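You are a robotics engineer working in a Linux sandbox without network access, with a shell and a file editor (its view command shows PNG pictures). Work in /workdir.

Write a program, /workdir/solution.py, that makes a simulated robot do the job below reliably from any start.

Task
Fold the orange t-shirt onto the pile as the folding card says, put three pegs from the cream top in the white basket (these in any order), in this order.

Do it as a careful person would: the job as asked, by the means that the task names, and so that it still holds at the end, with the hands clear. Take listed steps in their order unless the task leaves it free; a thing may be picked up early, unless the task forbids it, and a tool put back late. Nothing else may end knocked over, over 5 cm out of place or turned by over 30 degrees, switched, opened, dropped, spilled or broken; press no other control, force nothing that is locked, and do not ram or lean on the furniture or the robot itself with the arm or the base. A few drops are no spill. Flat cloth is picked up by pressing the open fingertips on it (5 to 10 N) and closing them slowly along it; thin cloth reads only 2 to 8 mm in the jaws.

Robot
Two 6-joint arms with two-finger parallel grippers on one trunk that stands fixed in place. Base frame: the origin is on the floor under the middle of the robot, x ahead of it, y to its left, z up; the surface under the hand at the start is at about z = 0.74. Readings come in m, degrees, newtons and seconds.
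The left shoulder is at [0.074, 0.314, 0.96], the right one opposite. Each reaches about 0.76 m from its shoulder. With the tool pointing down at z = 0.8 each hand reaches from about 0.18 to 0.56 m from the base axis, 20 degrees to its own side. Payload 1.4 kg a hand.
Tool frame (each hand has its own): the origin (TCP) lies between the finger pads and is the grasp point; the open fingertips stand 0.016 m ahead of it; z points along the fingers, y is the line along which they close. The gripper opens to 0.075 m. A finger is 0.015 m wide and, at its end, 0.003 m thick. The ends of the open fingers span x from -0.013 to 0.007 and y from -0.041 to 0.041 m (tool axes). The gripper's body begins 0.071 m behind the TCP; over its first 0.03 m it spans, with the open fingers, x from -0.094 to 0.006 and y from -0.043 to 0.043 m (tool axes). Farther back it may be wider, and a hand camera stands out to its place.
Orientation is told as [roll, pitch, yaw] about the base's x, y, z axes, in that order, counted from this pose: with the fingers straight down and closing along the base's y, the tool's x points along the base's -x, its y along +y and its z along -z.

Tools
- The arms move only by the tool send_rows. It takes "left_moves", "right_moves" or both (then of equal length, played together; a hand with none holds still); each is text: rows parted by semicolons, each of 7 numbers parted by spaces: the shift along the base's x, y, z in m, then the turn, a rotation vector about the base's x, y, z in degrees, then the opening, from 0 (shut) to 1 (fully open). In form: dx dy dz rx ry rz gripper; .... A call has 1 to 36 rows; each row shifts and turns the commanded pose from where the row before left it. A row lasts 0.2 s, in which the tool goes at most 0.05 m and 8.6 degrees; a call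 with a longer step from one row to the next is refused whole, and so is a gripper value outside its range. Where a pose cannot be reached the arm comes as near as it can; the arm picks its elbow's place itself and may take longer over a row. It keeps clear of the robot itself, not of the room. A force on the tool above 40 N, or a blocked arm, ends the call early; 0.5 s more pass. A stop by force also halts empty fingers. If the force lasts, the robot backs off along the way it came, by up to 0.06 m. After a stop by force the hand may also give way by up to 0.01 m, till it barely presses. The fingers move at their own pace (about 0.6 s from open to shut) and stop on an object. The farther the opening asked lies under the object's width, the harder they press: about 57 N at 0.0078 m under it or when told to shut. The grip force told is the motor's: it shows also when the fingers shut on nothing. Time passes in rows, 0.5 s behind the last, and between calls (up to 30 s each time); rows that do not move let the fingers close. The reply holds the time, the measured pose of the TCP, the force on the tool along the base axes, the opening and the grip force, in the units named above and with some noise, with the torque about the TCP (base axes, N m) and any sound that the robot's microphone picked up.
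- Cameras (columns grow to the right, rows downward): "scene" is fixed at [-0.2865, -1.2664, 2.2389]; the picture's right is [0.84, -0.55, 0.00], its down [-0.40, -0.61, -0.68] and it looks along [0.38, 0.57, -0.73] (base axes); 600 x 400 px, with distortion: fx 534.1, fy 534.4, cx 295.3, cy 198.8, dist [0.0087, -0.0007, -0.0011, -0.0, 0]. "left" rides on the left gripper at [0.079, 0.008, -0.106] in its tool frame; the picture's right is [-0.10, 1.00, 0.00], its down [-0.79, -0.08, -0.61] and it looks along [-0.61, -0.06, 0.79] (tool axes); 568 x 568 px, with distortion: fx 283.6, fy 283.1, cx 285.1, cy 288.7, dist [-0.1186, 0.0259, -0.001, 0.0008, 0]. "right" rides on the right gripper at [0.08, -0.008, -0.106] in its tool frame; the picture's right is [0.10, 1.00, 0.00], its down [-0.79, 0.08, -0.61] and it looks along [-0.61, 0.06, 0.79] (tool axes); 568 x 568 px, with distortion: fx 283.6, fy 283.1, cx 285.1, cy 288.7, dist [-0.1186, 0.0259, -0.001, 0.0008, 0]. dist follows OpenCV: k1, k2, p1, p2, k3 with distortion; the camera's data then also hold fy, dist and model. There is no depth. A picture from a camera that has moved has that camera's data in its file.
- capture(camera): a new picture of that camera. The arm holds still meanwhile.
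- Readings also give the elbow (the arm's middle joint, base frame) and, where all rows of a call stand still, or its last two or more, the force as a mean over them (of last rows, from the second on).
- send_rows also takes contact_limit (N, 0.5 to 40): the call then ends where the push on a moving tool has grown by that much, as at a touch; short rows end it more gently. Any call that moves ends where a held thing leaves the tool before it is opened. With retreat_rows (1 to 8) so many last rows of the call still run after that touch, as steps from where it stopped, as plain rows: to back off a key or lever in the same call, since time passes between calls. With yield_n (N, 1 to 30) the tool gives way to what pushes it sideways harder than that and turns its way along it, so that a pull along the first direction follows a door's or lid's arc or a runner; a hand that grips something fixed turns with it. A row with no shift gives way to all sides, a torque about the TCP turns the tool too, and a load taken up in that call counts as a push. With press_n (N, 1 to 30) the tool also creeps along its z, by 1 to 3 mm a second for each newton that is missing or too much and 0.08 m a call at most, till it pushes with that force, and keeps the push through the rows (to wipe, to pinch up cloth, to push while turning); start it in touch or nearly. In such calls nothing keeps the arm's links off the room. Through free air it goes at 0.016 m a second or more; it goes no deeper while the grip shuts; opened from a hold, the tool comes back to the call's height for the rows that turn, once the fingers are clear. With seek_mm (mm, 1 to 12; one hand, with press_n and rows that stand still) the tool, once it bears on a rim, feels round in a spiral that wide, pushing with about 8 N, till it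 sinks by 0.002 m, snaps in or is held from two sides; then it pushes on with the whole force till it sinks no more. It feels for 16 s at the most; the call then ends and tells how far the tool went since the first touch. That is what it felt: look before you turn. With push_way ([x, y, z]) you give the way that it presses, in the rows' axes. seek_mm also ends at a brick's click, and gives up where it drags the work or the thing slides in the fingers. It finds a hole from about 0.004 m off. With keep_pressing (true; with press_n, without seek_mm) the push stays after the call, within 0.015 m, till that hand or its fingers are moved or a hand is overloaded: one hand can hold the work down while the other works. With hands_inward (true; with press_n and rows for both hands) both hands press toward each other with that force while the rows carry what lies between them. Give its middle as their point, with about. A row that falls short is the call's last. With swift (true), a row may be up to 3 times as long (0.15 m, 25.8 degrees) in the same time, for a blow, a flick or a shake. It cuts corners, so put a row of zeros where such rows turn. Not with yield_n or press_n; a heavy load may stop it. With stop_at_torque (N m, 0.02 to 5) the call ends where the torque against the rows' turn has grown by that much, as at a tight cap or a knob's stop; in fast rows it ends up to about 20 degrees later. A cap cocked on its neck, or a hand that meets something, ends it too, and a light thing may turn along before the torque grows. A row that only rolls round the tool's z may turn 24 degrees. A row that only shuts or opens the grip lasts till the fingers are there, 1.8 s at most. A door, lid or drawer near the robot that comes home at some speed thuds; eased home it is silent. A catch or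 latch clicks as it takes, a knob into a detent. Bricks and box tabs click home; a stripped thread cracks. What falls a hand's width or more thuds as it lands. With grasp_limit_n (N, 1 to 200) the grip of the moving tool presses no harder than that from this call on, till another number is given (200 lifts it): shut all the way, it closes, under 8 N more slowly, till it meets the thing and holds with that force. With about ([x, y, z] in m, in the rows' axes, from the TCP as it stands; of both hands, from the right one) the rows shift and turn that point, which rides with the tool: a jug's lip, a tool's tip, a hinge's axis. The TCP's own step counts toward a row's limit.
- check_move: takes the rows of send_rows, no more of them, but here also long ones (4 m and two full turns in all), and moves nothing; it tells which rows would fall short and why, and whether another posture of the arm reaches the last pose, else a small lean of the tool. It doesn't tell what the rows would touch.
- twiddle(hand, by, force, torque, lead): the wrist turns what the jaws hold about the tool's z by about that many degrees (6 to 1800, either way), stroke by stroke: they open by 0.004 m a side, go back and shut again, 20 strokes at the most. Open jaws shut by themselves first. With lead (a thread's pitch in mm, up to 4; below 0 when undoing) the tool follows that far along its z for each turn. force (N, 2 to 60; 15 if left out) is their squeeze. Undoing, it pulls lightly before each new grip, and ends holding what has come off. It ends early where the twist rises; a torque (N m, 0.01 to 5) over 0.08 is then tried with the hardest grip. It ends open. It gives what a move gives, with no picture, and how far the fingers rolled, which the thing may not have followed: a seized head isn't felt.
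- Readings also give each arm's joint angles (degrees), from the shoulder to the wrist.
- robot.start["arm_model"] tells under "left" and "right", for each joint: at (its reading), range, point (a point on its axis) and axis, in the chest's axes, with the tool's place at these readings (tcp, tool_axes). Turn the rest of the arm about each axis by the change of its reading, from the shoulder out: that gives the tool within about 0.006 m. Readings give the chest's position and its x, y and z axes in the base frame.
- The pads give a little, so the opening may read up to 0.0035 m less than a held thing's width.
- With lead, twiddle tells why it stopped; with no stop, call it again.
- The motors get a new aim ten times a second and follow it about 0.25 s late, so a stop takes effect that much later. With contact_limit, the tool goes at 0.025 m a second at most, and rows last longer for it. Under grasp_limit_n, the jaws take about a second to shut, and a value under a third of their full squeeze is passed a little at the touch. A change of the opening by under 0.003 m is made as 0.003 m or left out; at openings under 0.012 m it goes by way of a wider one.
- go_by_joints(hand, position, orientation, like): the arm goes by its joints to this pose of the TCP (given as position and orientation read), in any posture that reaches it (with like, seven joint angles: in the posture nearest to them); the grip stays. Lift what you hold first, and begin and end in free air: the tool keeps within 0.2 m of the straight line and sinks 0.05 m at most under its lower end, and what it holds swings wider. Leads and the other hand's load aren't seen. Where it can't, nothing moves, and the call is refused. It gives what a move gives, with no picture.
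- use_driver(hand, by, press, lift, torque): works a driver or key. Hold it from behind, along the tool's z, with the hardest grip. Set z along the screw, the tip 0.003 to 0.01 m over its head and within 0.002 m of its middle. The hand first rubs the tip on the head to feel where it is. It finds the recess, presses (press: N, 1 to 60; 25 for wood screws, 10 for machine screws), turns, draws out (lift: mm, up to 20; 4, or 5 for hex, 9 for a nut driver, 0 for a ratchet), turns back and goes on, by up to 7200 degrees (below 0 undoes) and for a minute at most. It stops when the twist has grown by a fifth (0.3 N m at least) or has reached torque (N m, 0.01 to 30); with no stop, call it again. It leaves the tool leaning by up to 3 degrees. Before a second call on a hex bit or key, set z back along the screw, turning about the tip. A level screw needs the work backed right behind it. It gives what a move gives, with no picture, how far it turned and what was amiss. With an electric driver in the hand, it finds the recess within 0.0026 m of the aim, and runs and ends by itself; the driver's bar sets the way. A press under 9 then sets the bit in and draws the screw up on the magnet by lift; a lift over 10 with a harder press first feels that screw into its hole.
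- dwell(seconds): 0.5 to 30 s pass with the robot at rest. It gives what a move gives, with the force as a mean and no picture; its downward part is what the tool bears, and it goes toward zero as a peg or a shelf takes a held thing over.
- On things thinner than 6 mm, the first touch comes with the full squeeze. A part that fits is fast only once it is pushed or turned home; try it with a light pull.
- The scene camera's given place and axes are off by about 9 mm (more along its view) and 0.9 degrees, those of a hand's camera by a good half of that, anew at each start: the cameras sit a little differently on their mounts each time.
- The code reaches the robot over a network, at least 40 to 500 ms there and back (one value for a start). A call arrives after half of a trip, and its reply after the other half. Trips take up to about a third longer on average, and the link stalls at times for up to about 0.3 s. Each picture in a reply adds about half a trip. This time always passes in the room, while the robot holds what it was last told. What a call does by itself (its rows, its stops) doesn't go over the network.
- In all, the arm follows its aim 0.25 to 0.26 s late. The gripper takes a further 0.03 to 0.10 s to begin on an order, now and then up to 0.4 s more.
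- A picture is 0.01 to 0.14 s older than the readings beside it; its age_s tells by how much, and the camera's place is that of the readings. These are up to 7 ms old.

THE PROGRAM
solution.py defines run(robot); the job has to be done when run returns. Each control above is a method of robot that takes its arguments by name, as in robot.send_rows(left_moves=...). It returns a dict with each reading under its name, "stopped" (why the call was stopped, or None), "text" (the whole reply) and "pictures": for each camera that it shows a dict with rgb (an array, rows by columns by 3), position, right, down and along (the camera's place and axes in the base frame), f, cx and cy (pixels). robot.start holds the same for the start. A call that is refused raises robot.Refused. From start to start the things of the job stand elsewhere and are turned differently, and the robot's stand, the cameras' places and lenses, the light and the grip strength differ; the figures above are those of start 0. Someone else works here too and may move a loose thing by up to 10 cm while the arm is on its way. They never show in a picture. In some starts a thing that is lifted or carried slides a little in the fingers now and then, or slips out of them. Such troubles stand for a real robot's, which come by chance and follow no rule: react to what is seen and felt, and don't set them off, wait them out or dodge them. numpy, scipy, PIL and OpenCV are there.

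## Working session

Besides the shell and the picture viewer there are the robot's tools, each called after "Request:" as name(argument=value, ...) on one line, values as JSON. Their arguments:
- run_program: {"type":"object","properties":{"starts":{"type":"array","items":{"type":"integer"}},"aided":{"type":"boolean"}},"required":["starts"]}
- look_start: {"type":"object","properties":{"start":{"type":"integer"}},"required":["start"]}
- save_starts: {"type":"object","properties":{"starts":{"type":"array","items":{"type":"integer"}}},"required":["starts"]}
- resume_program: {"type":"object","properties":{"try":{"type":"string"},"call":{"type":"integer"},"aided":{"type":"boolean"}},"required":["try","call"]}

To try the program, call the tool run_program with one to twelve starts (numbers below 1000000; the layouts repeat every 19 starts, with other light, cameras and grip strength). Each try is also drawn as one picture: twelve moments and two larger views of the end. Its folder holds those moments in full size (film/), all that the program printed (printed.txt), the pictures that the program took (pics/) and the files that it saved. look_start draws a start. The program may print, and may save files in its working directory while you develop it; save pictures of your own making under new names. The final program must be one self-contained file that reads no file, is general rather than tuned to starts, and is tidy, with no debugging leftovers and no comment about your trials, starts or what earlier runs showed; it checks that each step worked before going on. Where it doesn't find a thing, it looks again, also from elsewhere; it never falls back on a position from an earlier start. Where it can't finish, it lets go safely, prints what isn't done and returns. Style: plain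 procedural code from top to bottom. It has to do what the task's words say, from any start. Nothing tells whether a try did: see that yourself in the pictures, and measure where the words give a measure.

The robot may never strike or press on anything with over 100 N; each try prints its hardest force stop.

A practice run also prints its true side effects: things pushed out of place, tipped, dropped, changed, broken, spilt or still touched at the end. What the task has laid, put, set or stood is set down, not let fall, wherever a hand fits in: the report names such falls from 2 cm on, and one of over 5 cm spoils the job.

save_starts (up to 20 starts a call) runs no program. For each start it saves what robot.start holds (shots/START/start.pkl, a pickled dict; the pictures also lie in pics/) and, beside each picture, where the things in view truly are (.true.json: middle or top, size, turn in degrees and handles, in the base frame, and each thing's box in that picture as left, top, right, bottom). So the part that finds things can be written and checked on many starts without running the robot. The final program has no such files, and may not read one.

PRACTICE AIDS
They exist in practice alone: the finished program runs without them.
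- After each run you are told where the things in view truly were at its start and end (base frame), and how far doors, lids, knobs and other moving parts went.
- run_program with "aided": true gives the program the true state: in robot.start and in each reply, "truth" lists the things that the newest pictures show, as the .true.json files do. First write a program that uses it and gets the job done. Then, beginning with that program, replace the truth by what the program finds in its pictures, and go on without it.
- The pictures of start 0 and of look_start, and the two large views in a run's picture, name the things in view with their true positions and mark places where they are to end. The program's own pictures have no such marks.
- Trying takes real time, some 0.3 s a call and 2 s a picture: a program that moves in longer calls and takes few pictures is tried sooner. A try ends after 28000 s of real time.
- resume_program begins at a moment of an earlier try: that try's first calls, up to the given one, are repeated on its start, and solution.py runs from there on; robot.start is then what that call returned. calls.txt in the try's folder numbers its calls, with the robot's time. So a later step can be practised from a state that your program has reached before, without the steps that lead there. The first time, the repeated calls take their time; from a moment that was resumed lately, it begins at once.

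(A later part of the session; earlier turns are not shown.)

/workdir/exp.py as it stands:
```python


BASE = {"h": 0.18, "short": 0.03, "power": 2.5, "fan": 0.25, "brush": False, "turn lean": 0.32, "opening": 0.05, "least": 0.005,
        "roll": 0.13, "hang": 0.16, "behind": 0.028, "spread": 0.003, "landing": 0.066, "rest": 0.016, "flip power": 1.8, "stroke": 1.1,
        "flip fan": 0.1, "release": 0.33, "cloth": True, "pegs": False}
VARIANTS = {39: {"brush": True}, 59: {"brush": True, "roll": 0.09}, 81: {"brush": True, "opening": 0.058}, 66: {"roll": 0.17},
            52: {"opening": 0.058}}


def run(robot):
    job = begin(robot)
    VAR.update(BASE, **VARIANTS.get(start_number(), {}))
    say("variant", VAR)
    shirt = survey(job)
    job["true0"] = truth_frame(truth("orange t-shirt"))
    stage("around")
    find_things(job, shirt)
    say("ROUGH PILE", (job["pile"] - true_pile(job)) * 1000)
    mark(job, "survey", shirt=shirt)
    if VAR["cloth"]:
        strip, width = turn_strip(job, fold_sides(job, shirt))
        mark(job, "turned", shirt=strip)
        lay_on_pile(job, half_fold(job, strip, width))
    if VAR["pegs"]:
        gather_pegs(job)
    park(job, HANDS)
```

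```bash
cd /workdir && ls && wc -l core.py consts.py cloth.py see.py fold.py half.py xfer.py pegs.py exp.py dev.py && for f in core consts cloth see fold half xfer pegs exp dev; do cp $f.py old/${f}_025.py; done && cat core.py consts.py
```

```text
D.pkl
b1.py
b2.py
build.sh
clear.py
cloth.py
consts.py
core.py
crop.py
ctop.py
dev.py
exp.py
fc.py
fin.py
fold.py
fric.py
half.py
hm.py
kin.py
lay.py
lib0.py
meas.py
mock.py
mont.py
obs.py
old
p1.py
pegs.py
pics
pp.py
row.py
runs
see.py
sh.py
sheet.py
shots
solution.py
start0
stiff.py
sv.py
tb.py
te.py
tips.py
top.py
tr.py
turn.py
tv.py
tv2.py
tw.py
up.py
up2.py
v
vh.py
views.pkl
viz.py
vv.py
xfer.py
zoom.py
  552 core.py
   24 consts.py
  287 cloth.py
   85 see.py
  180 fold.py
  129 half.py
  247 xfer.py
  243 pegs.py
   26 exp.py
  112 dev.py
 1885 total
import cv2
import numpy as np
from scipy.spatial.transform import Rotation

HANDS = ("left", "right")
SIDE = {"left": 1.0, "right": -1.0}
TABLE = 0.74
CLOTH = TABLE + 0.002
TIP = 0.016
FULL_OPEN = 0.075
FAST = 0.04
DOWN = np.diag([-1.0, 1.0, -1.0])
UP = np.array([0.0, 0.0, 1.0])
JOINTS = [0, 1, 3, 4, 5, 6]
WRIST_SAG = 0.021
SQUARE_ARM = np.radians([0, 0, 90, 90, 90, 0])
STIFFNESS = np.array([80.0, 80.0, 80.0, 10.0, 10.0, 10.0])
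FRICTION = np.radians([0.2, 0.85, 0.6, 0.7, 0.4, 0.8])

# Four corners of the gripper's body and its camera, in the tool's axes, and where each meets the robot's platform.
HAND_CORNERS = np.array([[0, 0.055, -0.071], [0, -0.055, -0.071], [-0.094, 0.055, -0.071], [-0.094, -0.055, -0.071],
                         [0.079, 0, -0.106]])
PLATFORM_FRONT = np.array([0.172, 0.172, 0.172, 0.172, 0.192])
PLATFORM_TOP = np.array([0.93, 0.93, 0.93, 0.93, 0.885])

# Half the outline of the flat t-shirt: u from the hem to the collar, v from its middle line.
HALF_OUTLINE = np.array([[0.0, 0.1665], [0.261, 0.1651], [0.2446, 0.2013], [0.3407, 0.2561], [0.3974, 0.1521],
                         [0.4312, 0.066], [0.4423, 0.0527], [0.4308, 0.032], [0.4266, 0.0]])
OUTLINE = np.vstack([HALF_OUTLINE, (HALF_OUTLINE * [1, -1])[-2::-1]])


class Trouble(Exception):
    """A step could not be done."""


# ---------------------------------------------------------------- geometry

def turn(vector):
    return cv2.Rodrigues(np.asarray(vector, float))[0]


def turn_vector(matrix):
    return Rotation.from_matrix(matrix).as_rotvec()


def unit(vector):
    return np.asarray(vector, float) / max(np.linalg.norm(vector), 1e-9)


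def heading(angle):
    return np.array([np.cos(angle), np.sin(angle)])


def bearing(vector):
    return np.arctan2(vector[1], vector[0])


def wrap(angle, period=2 * np.pi):
    return (angle + period / 2) % period - period / 2


def at(xy, z):
    return np.array([xy[0], xy[1], z])


def to_world(frame, points):
    """frame is (x, y, angle) on the table."""
    c, s = heading(frame[2])
    return np.asarray(points, float) @ np.array([[c, s], [-s, c]]) + frame[:2]


def to_frame(frame, points):
    c, s = heading(frame[2])
    return (np.asarray(points, float)[..., :2] - frame[:2]) @ np.array([[c, -s], [s, c]])


def tool_axes(yaw, lean=0.0, roll=0.0):
    """Fingers down, turned by yaw, their tips swung ahead by lean and to the left by roll."""
    return turn([0, 0, yaw]) @ turn([roll, 0, 0]) @ turn([0, -lean, 0]) @ DOWN


# ---------------------------------------------------------------- the arms

def forward(arm, q):
    """TCP, tool axes, and the joints' points and axes at the joint angles q."""
    axes, shift, points, directions = np.eye(3), np.zeros(3), [], []
    for point, axis, angle in zip(arm["points"], arm["axes"], q - arm["at"]):
        points.append(axes @ point + shift)
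        directions.append(axes @ axis)
        axes = axes @ turn(axis * angle)
        shift = points[-1] - axes @ point
    return axes @ arm["tcp"] + shift, axes @ arm["tool"], np.array(points), np.array(directions)


def true_forward(arm, q):
    """As forward, from the joints' readings, with the calibrated offsets, the wrist's sag and the arm's true stand."""
    q = q + arm["offsets"]
    q[3] -= WRIST_SAG * np.sin(np.sum((q - SQUARE_ARM)[1:4]))
    tcp, tool, points, directions = forward(arm, q)
    tilt, foot = turn(arm["stand"][:3]), arm["points"][0]
    shift = foot - tilt @ foot + arm["stand"][3:]
    return tilt @ tcp + shift, tilt @ tool, points @ tilt.T + shift, directions @ tilt.T


def inverse(arm, tip, axes):
    """Joint readings that truly put the fingertips there, and how much room they leave (below 0: out of reach)."""
    tcp, tool, points, directions = arm["square"]
    untilt = turn(-arm["stand"][:3])
    tip, axes = points[0] + untilt @ (tip - arm["stand"][3:] - points[0]), untilt @ axes
    wrist0 = at(points[5], points[4][2])
    wrist = tip - TIP * axes[:, 2] - axes @ tool.T @ (tcp - wrist0)
    swing = bearing(wrist - points[0])
    m = turn([0, 0, -swing]) @ axes @ tool.T
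    pitch, side, roll = np.arctan2(m[0, 2], m[2, 2]), -np.arcsin(np.clip(m[1, 2], -1, 1)), np.arctan2(m[1, 0], m[1, 1])
    link = points[3][2] - wrist0[2]
    out = np.linalg.norm((wrist - points[0])[:2]) + link * np.sin(pitch) - (points[1][0] - points[0][0])
    rise = wrist[2] + link * np.cos(pitch) - points[1][2]
    upper, fore = points[2] - points[1], points[3] - points[2]
    a, b, span = np.linalg.norm(upper), np.linalg.norm(fore), np.hypot(out, rise)
    bend = np.arccos(np.clip((span ** 2 - a * a - b * b) / (2 * a * b), -1, 1))
    shoulder = np.arctan2(out, rise) - np.arctan2(b * np.sin(bend), a + b * np.cos(bend))
    elbow = bend - np.arctan2(fore[0], fore[2])
    change = np.array([swing * directions[0][2], shoulder, elbow, pitch + WRIST_SAG * np.sin(pitch) - shoulder - elbow,
                       side * directions[4][0], roll * directions[5][2]])
    q = SQUARE_ARM + change - arm["offsets"]
    room = min(np.min(q - arm["range"][:, 0]), np.min(arm["range"][:, 1] - q), 2.8 * (a + b - span))
    return q, room


def make_arm(start, hand):
    model, chest = start["arm_model"][hand], np.array(start["chest position"])
    arm = {"at": np.radians(model["at"])[JOINTS], "range": np.radians(model["range"])[JOINTS],
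           "points": np.array(model["point"])[JOINTS] + chest,
           "axes": np.array([unit(model["axis"][j]) for j in JOINTS]), "tcp": np.array(model["tcp"]) + chest,
           "tool": Rotation.from_matrix(np.array(model["tool_axes"]).T).as_matrix(),
           "offsets": np.zeros(6), "mount": np.zeros(6), "stand": np.zeros(6), "astray": False,
           "grip": min(1.0, start[hand + "_width"] / FULL_OPEN)}
    arm["square"] = forward(arm, SQUARE_ARM)
    arm["base"] = arm["points"][0][:2]
    take_reading(arm, start, hand)
    return arm


def take_reading(arm, reply, hand):
    """Makes the measured pose the commanded one."""
    arm.update(command=read_pose(reply, hand), aim=read_joints(reply, hand), drag=np.zeros(6), trim=np.zeros(3))


def read_pose(reply, hand):
    axes = Rotation.from_euler("xyz", reply[hand + "_orientation"], degrees=True).as_matrix() @ DOWN
    return np.array(reply[hand + "_position"]), axes


def read_joints(reply, hand):
    return np.radians(reply[hand + "_joint angles"])[JOINTS]


def true_pose(job, hand):
    """Where the fingertips and the tool's axes truly are."""
    tcp, axes = true_forward(job[hand], read_joints(job["reply"], hand))[:2]
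    return tcp + TIP * axes[:, 2], axes


def body_gap(job, hand, tip, axes):
    """How far the gripper and its camera stay in front of the robot's own platform."""
    tcp, tool = forward(job[hand], inverse(job[hand], tip, axes)[0])[:2]
    points = tcp + HAND_CORNERS @ tool.T
    return np.min(np.maximum(points[:, 0] - PLATFORM_FRONT, points[:, 2] - PLATFORM_TOP))


def reaches(job, hand, tip, axes, margin=0.04):
    return inverse(job[hand], tip, axes)[1] > margin and body_gap(job, hand, tip, axes) > 0


def command_for(arm, tip, axes, push=0.0):
    """The next pose to command so that the fingertips get there and press down with this force.

    It allows for the joints' springiness and for the friction that holds each joint back.
    """
    q = inverse(arm, tip + arm["trim"], axes)[0]
    tcp, tool, pivots, directions = forward(arm, q)
    q = q - push * np.cross(directions, tcp + TIP * tool[:, 2] - pivots)[:, 2] / STIFFNESS
    arm["drag"], arm["aim"] = np.clip(arm["drag"] + 4 * (q - arm["aim"]), -FRICTION, FRICTION), q
    return forward(arm, q + arm["drag"])[:2]


def row_text(rows):
    return "; ".join(" ".join(f"{value:.5f}" for value in row) for row in rows)


def play(job, paths, **options):
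    """Sends a row for each (fingertips, axes, opening[, push]) of each hand's path; tells whether all were run."""
    commands = {hand: [job[hand]["command"] + (job[hand]["grip"],)]
                + [command_for(job[hand], tip, axes, *push) + (grip,) for tip, axes, grip, *push in path]
                for hand, path in paths.items()}
    rows = {hand: [] for hand in paths}
    for i in range(len(next(iter(paths.values())))):
        steps = {hand: np.r_[c[i + 1][0] - c[i][0], np.degrees(turn_vector(c[i + 1][1] @ c[i][1].T))]
                 for hand, c in commands.items()}
        parts = int(max(max(np.linalg.norm(s[:3]) / 0.049, np.linalg.norm(s[3:]) / 8.5) for s in steps.values())) + 1
        for hand, step in steps.items():
            grips = np.linspace(commands[hand][i][2], commands[hand][i + 1][2], parts + 1)[1:]
            rows[hand] += [np.r_[step / parts, np.clip(grip, 0, 1)] for grip in grips]
    whole = True
    for first in range(0, len(next(iter(rows.values()))), 36):
        reply = job["robot"].send_rows(**{hand + "_moves": row_text(rows[hand][first:first + 36]) for hand in rows},
                                       **options)
        job["reply"] = reply
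        astray = "approached as far" in reply["text"]
        whole = not reply["stopped"] and not astray
        if not whole:
            break
    for hand, path in paths.items():
        arm = job[hand]
        arm["command"], arm["grip"], arm["goal"] = commands[hand][-1][:2], path[-1][2], path[-1][:2]
        if not whole:
            take_reading(arm, reply, hand)
            arm["goal"], arm["astray"] = true_pose(job, hand), arm["astray"] or astray
    return whole


def find_commands(job, hands):
    """After a call that fell short, reckons the commanded poses anew from where the hands rest in free air."""
    for hand in hands:
        arm = job[hand]
        if arm["astray"]:
            say("astray", *miss(job, [hand]))
            arm["aim"], arm["goal"], arm["astray"] = read_joints(job["reply"], hand), true_pose(job, hand), False
            arm["command"] = forward(arm, arm["aim"] + arm["drag"])[:2]


def carry(job, paths):
    """As play, but goes on from where a passing stop has left the hands."""
    for _ in range(3):
        if play(job, paths):
            return True
        if "blocked" in (job["reply"]["stopped"] or ""):
            break
        gaps = sum(np.linalg.norm([pose[0] - job[hand]["goal"][0] for pose in path], axis=1) for hand, path in paths.items())
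        paths = {hand: path[int(gaps.argmin()):] for hand, path in paths.items()}
    return False


def shortfall(job, hand):
    return job[hand]["goal"][0] - true_pose(job, hand)[0]


def trim(job, hands, weights=1.0):
    """Adds to the coming commands what the soft joints have fallen short of the goal."""
    for hand in hands:
        job[hand]["trim"] = job[hand]["trim"] + np.clip(shortfall(job, hand) * weights, -0.015, 0.015)


def between(first, second, share):
    return (first[0] + share * (second[0] - first[0]),
            turn(share * turn_vector(second[1] @ first[1].T)) @ first[1], first[2] + share * (second[2] - first[2]))


def lay_out(job, legs):
    """legs is a list of (speed in m a row, {hand: (fingertips, axes, opening)}); None keeps what was before."""
    hands = [hand for hand in HANDS if any(hand in goals for _, goals in legs)]
    now = {hand: job[hand]["goal"] + (job[hand]["grip"],) for hand in hands}
    paths = {hand: [] for hand in hands}
    for speed, goals in legs:
        then = {hand: tuple(old if new is None else new for old, new in zip(now[hand], goals.get(hand, now[hand])))
                for hand in hands}
        count = 1 + int(max(max(np.linalg.norm(then[hand][0] - now[hand][0]) / speed,
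                                np.linalg.norm(turn_vector(then[hand][1] @ now[hand][1].T)) / 0.125) for hand in hands))
        for hand in hands:
            paths[hand] += [between(now[hand], then[hand], (i + 1) / count) for i in range(count)]
        now = then
    return paths


def move(job, *legs):
    paths = lay_out(job, legs)
    for hand in paths:
        job[hand]["trim"] = np.zeros(3)
    return carry(job, paths)


# ---------------------------------------------------------------- the cameras

def as_view(job, name, picture):
    view = dict(picture, name=name)
    view["given"] = (np.array(picture["position"], float),
                     Rotation.from_matrix(np.array([picture["right"], picture["down"], picture["along"]]).T).as_matrix())
    if name in HANDS:
        tcp, axes = read_pose(job["reply"], name)
        view["q"] = read_joints(job["reply"], name)
        view["on_tool"] = (axes.T @ (view["given"][0] - tcp), axes.T @ view["given"][1])
    view["wobble"] = np.zeros(3)
    place_camera(job, view)
    return view


def place_camera(job, view):
    """Sets the view's true place and axes from the calibration."""
    if view["name"] in HANDS:
        arm = job[view["name"]]
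        tcp, tool, points, directions = true_forward(arm, view["q"])
        view["place"] = tcp + tool @ (view["on_tool"][0] + arm["mount"][3:])
        view["axes"] = turn(view["wobble"]) @ tool @ turn(arm["mount"][:3]) @ view["on_tool"][1]
        view["chain"] = (tool, points, directions)
    else:
        view["place"] = view["given"][0] + job["scene_mount"][3:]
        view["axes"] = turn(job["scene_mount"][:3]) @ view["given"][1]


def look(job, name):
    return as_view(job, name, job["robot"].capture(camera=name)["pictures"][name])


def project(view, points):
    local = (np.asarray(points, float) - view["place"]) @ view["axes"]
    depth = np.maximum(local[..., 2], 1e-3)
    x, y = local[..., 0] / depth, local[..., 1] / depth
    k1, k2, p1, p2, k3 = view.get("dist", np.zeros(5))
    r2 = np.minimum(x * x + y * y, 4.0)
    radial = 1 + r2 * (k1 + r2 * (k2 + r2 * k3))
    pixels = np.stack([view["f"] * (x * radial + 2 * p1 * x * y + p2 * (r2 + 2 * x * x)) + view["cx"],
                       view.get("fy", view["f"]) * (y * radial + p1 * (r2 + 2 * y * y) + 2 * p2 * x * y) + view["cy"]], -1)
    pixels[(local[..., 2] < 0.01) | (r2 >= 4.0)] = -1000
    return pixels


def sight_lines(view, pixels):
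    """Directions of these pixels in the camera's own axes."""
    matrix = np.array([[view["f"], 0, view["cx"]], [0, view.get("fy", view["f"]), view["cy"]], [0, 0, 1]])
    flat = cv2.undistortPointsIter(np.asarray(pixels, float).reshape(-1, 1, 2), matrix,
                                   np.array(view.get("dist", np.zeros(5)), float), None, None, (3, 20, 1e-6))[:, 0]
    return np.c_[flat, np.ones(len(flat))]


def on_level(view, lines, z):
    rays = lines @ view["axes"].T
    return view["place"] + rays * ((z - view["place"][2]) / np.minimum(rays[:, 2], -0.02))[:, None]


def grid(frame, u_range, v_range, cell):
    u, v = np.meshgrid(np.arange(*u_range, cell), np.arange(*v_range, cell), indexing="ij")
    return to_world(frame, np.stack([u, v], -1))


def sample(view, image, points, z):
    """What the image shows at these table points, taken to lie at the height z; 0 outside the picture."""
    pixels = project(view, np.dstack([points, np.full(points.shape[:2], z)])).astype(np.float32)
    return cv2.remap(image, pixels[..., 0], pixels[..., 1], cv2.INTER_LINEAR)


def smooth(view):
    if "smooth" not in view:
        view["smooth"] = cv2.GaussianBlur(view["rgb"].astype(np.float32), (0, 0), 0.7)
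    return view["smooth"]


def orange_mask(view):
    r, g, b = np.moveaxis(smooth(view), -1, 0)
    mask = (r - b > 0.40 * (r + b + 12)) & (g > 0.45 * r) & (g < 0.95 * r) & (r > 45)
    return cv2.morphologyEx(mask.astype(np.uint8), cv2.MORPH_OPEN, np.ones((3, 3), np.uint8))


def bare_mask(view):
    """Light, nearly grey pixels: the table top and the like, but not the robot's dark parts."""
    r, g, b = np.moveaxis(smooth(view), -1, 0)
    return ((np.abs(r - b) < 0.3 * (r + b)) & (g > 0.55 * np.percentile(g[::4, ::4], 85))).astype(np.uint8)


def orange_edges(view, step=3):
    """Sight lines to the places where orange cloth borders on the light table, and to points just outside them."""
    mask, image = orange_mask(view), smooth(view)
    contours = [c[::step, 0] for c in cv2.findContours(mask, cv2.RETR_LIST, cv2.CHAIN_APPROX_NONE)[0] if len(c) > 40]
    pixels = np.vstack(contours + [np.zeros((0, 2), int)])
    pixels = pixels[np.all((pixels > 6) & (pixels < np.array(mask.shape[::-1]) - 7), axis=1)]
    if len(pixels) == 0:
        return np.zeros((0, 3)), np.zeros((0, 3))
    soft = cv2.GaussianBlur(mask.astype(np.float32), (0, 0), 1.5)
    outward = -np.stack([cv2.Sobel(soft, cv2.CV_32F, *d)[pixels[:, 1], pixels[:, 0]] for d in ((1, 0), (0, 1))], 1)
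    outward /= np.linalg.norm(outward, axis=1)[:, None] + 1e-9
    across = (pixels[:, None] + outward[:, None] * np.arange(-4, 5.1, 0.5)[None, :, None]).astype(np.float32)
    profile = cv2.remap(image, across[..., 0], across[..., 1], cv2.INTER_LINEAR)
    inside, outside = profile[:, :2].mean(1), profile[:, -2:].mean(1)
    clear = (outside[:, 1] > 0.75 * inside[:, 1]) & (outside[:, 2] > inside[:, 2] + 25)
    blue = (profile[..., 2] - inside[:, 2:]) / np.maximum(outside[:, 2:] - inside[:, 2:], 1)
    edge = pixels + outward * (0.5 * np.clip(1 - blue, 0, 1).sum(1) - 4.25)[:, None]
    along = outward[:, ::-1] * [1, -1]
    return sight_lines(view, edge)[clear], sight_lines(view, edge + along)[clear]


def edges_on_table(view, low=CLOTH, high=CLOTH):
    """The cloth's edge as points with their outward normals: low where it faces the camera, else high."""
    if "edges" not in view:
        view["edges"] = orange_edges(view)
    points, beside = (on_level(view, lines, low) for lines in view["edges"])
    along = (beside - points)[:, :2]
    normals = along[:, ::-1] * [1, -1] / (np.linalg.norm(along, axis=1)[:, None] + 1e-9)
    facing = (normals * (view["place"] - points)[:, :2]).sum(1) > 0
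    return on_level(view, view["edges"][0], np.where(facing, low, high)), normals


def match_outline(frame, outline, points, normals, used=None):
    """For each edge point: its distance outside the nearest side that faces its way, that side's normal, and the gap."""
    corners = to_world(frame, outline)
    sides = np.roll(corners, -1, 0) - corners
    lengths = np.linalg.norm(sides, axis=1)
    facing = sides[:, ::-1] * [-1, 1] / lengths[:, None]
    offset = points[:, None, :2] - corners
    share = np.clip((offset * sides).sum(-1) / lengths ** 2, 0, 1)
    gap = np.linalg.norm(offset - share[..., None] * sides, axis=-1) + (normals @ facing.T < 0.75)
    if used is not None:
        gap[:, ~used] += 1
    side, each = gap.argmin(1), np.arange(len(points))
    return (offset[each, side] * facing[side]).sum(1), facing[side], gap[each, side]


def rectangle(length, width):
    return np.array([[-1, 1], [1, 1], [1, -1], [-1, -1]]) * [length / 2, width / 2]


def orange_votes(view):
    return orange_mask(view).astype(np.float32) - bare_mask(view)


def find_shape(views, votes_in, outline, angles, z, apart_from=None):
    """The frame in which this outline has most votes for it inside and most against it around, and its score up to 1."""
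    cell, origin = 0.008, np.array([-0.2, -1.3, 0.0])
    points = grid(origin, (0, 1.5), (0, 2.4), cell)
    votes = np.clip(sum(sample(view, votes_in(view), points, z) for view in views), -1, 1)
    if apart_from is not None:
        cv2.fillPoly(votes, [np.round((apart_from - origin[:2])[:, ::-1] / cell).astype(np.int32)], -1.0)
    middle, best = (outline.min(0) + outline.max(0)) / 2, (-np.inf, None)
    for angle in np.radians(angles):
        shape = np.zeros((85, 85), np.float32)
        corners = to_world(np.array([0, 0, angle]), outline - middle) / cell + 42
        cv2.fillPoly(shape, [np.round(corners[:, ::-1]).astype(np.int32)], 1.0)
        rim = cv2.dilate(shape, np.ones((7, 7), np.uint8)) - shape
        score = cv2.matchTemplate(votes, shape - rim, cv2.TM_CCORR) / (shape.sum() + rim.sum())
        i, j = np.unravel_index(score.argmax(), score.shape)
        if score[i, j] > best[0]:
            centre = origin[:2] + (np.array([i, j]) + 42) * cell
            best = (score[i, j], np.r_[centre - middle[0] * heading(angle), angle])
    return best[1], best[0]


def calibrate(job, views, shirt, touches=()):
    """Fits the shirt's frame, the joints' offsets and the cameras' mounts so that all views show the shirt's outline,
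    and so that the fingertips lie on it at the touches (hand, joint readings).

    Returns the frame and, for each view, how many edge points agree with it.
    """
    arm_spread = np.r_[np.radians([0.8, 1.2, 1.6, 2.8, 2.3, 1.8]), [0.006] * 3, [0.003] * 3,
                       0.009, 0.007, 0.0001, 0.006, 0.005, 0.004]
    spread = np.r_[0.05, 0.05, 0.1, [0.016] * 3, [0.012] * 3, arm_spread, arm_spread, [0.003] * 3 * len(views)]
    first = {"left": 9, "right": 27}
    x = np.concatenate([np.zeros(3), job["scene_mount"]] + [job[hand][key] for hand in HANDS for key in ("offsets", "mount", "stand")]
                       + [view["wobble"] for view in views])
    for scale in (40, 40, 30, 30, 20, 20, 14, 10, 7, 5, 3.5, 2.5, 2, 1.5, 1.5):
        normal, pull, agreeing = np.diag(spread ** -2.0), -x / spread ** 2, []
        frame = shirt + x[:3]
        for k, view in enumerate(views):
            place_camera(job, view)
            points, normals = edges_on_table(view)
            error, facing, gap = match_outline(frame, OUTLINE, points, normals)
            rays = points - view["place"]
            distance = np.linalg.norm(rays, axis=1)
            pixel = distance ** 2 / -rays[:, 2] / view["f"]
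            push = np.c_[facing, -(facing * rays[:, :2]).sum(1) / rays[:, 2]]
            slope = np.zeros((len(points), len(x)))
            lever = points[:, :2] - frame[:2]
            slope[:, :3] = -np.c_[facing, lever[:, 0] * facing[:, 1] - lever[:, 1] * facing[:, 0]]
            swing = np.cross(rays, push)
            if view["name"] in HANDS:
                tool, pivots, directions = view["chain"]
                by_joint = (np.cross(points[:, None] - pivots, push[:, None]) * directions).sum(-1)
                i = first[view["name"]]
                slope[:, i:i + 18] = np.c_[by_joint, swing @ tool, push @ tool, np.cross(points - pivots[0], push), push]
                slope[:, 45 + 3 * k:48 + 3 * k] = swing
            else:
                slope[:, 3:9] = np.c_[swing, push]
            near = pixel * (scale if view["name"] in HANDS else max(0.3 * scale, 1.0))
            weight = (distance < 2.5) / (1 + (gap / near) ** 2) ** 2 / (2 * pixel + 1.5 * near) ** 2
            normal += slope.T @ (slope * weight[:, None])
            pull -= slope.T @ (error * weight)
            agreeing.append(int((gap < near).sum()))
        for hand, q in touches:
            tcp, tool, pivots, directions = true_forward(job[hand], q)
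            tip, slope = tcp + TIP * tool[:, 2], np.zeros(len(x))
            slope[first[hand]:first[hand] + 18] = np.r_[np.cross(directions, tip - pivots)[:, 2], np.zeros(6),
                                                        np.cross(tip - pivots[0], UP), UP]
            normal += np.outer(slope, slope) / 0.0005 ** 2
            pull -= slope * (tip[2] - CLOTH) / 0.0005 ** 2
        x += np.linalg.solve(normal, pull)
        job["scene_mount"] = x[3:9].copy()
        for hand, i in first.items():
            job[hand]["offsets"], job[hand]["mount"], job[hand]["stand"] = x[i:i + 18].reshape(3, 6).copy()
        for k, view in enumerate(views):
            view["wobble"] = x[45 + 3 * k:48 + 3 * k].copy()
    for view in views:
        place_camera(job, view)
    for hand in HANDS:
        job[hand]["goal"] = true_pose(job, hand)
    return shirt + x[:3], agreeing


def within_reach(job, hand, tip, axes, most_lean=0.6):
    """The pose leaned away from the arm's base as far as needed, and shifted or turned if that is not enough."""
    outward = at(unit(tip[:2] - job[hand]["base"]), 0)
    for back in (0, 0.01, 0.02, 0.03, 0.045, 0.06, 0.08, 0.11, 0.15, 0.2, 0.3):
        for lean in np.arange(0, most_lean + 1e-6, 0.02):
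            place, leaned = tip - back * outward, turn(lean * np.cross(outward, UP)) @ axes
            if inverse(job[hand], place, leaned)[1] > 0.07:
                while body_gap(job, hand, place, leaned) < 0:
                    place = place + [0.002, 0, 0]
                return place, leaned
    q = np.clip(inverse(job[hand], tip, axes)[0], *(job[hand]["range"] + [0.06, -0.06]).T)
    tcp, axes = true_forward(job[hand], q)[:2]
    return tcp + TIP * axes[:, 2], axes


def travel(job, goals):
    """Swings the hands through free air to (fingertips, axes, opening), each joint turning evenly."""
    ends = {hand: np.array([inverse(job[hand], *pose[:2])[0] for pose in (job[hand]["goal"], goal)])
            for hand, goal in goals.items()}
    count = 2 + int(max(np.max(np.abs(last - first) * [12, 10, 10, 8, 8, 7]) for first, last in ends.values()))
    paths = {}
    for hand, (first, last) in ends.items():
        poses = [true_forward(job[hand], q)[:2] for q in np.linspace(first, last, count)[1:]]
        lowest = min(job[hand]["goal"][0][2], goals[hand][0][2])
        tips = [tcp + TIP * axes[:, 2] for tcp, axes in poses]
        paths[hand] = [within_reach(job, hand, at(tip, max(tip[2], lowest)), axes) + (goals[hand][2],)
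                       for tip, (_, axes) in zip(tips, poses)] + [goals[hand]]
        job[hand]["trim"] = np.zeros(3)
    if not carry(job, paths):
        return False
    find_commands(job, goals)
    return True


def visit(job, poses, grip=1.0):
    """Takes the hands to (fingertips, yaw, lean) and returns their pictures."""
    if move(job, (FAST, {hand: within_reach(job, hand, np.array(tip), tool_axes(yaw, lean)) + (grip,)
                         for hand, (tip, yaw, lean) in poses.items()}), (FAST, {})):
        find_commands(job, poses)
    return [look(job, hand) for hand in poses]


def begin(robot):
    job = {"robot": robot, "reply": robot.start, "scene_mount": np.zeros(6), "tried": []}
    for hand in HANDS:
        job[hand] = make_arm(robot.start, hand)
        job[hand]["goal"] = true_pose(job, hand)
    return job

MIDDLE = np.array([0.22, 0.0])
HALF_WIDTH = 0.09
HALF_STRIP = np.vstack([[[0.0, 0.085], [0.42, 0.096]], HALF_OUTLINE[5:]])
STRIP = np.vstack([HALF_STRIP, (HALF_STRIP * [1, -1])[-2::-1]])
NECK = HALF_OUTLINE[-1]
PACKET = np.array([[-0.11, 0.094], [0.11, 0.094], [0.11, -0.094], [-0.11, -0.094]])
CENTRE = np.zeros(2)
PILE = np.array([[-0.1145, 0.0945], [0.1145, 0.0945], [0.1145, -0.0945], [-0.1145, -0.0945]])
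PILE_TOP = TABLE + 0.042
STRIP_HEIGHTS = (TABLE + 0.004, TABLE + 0.006)
PACKET_HEIGHTS = (TABLE + 0.007, TABLE + 0.016)
PILE_HEIGHTS = (TABLE + 0.010, TABLE + 0.032)
PINCH = 0.036
PINCH_FORCE = 7.0
SLIDE_FORCE = 4.5
HEM_GRIP = np.array([0.018, 0.064])
LANE = 0.069
BASKET = np.array([[-0.0975, 0.1075], [0.0975, 0.1075], [0.0975, -0.1075], [-0.0975, -0.1075]])
BASKET_FLOOR = TABLE + 0.004
BASKET_RIM = TABLE + 0.05
PEG = np.array([0.036, 0.0085])
PEG_OPENING = 0.042
VAR = {}
```

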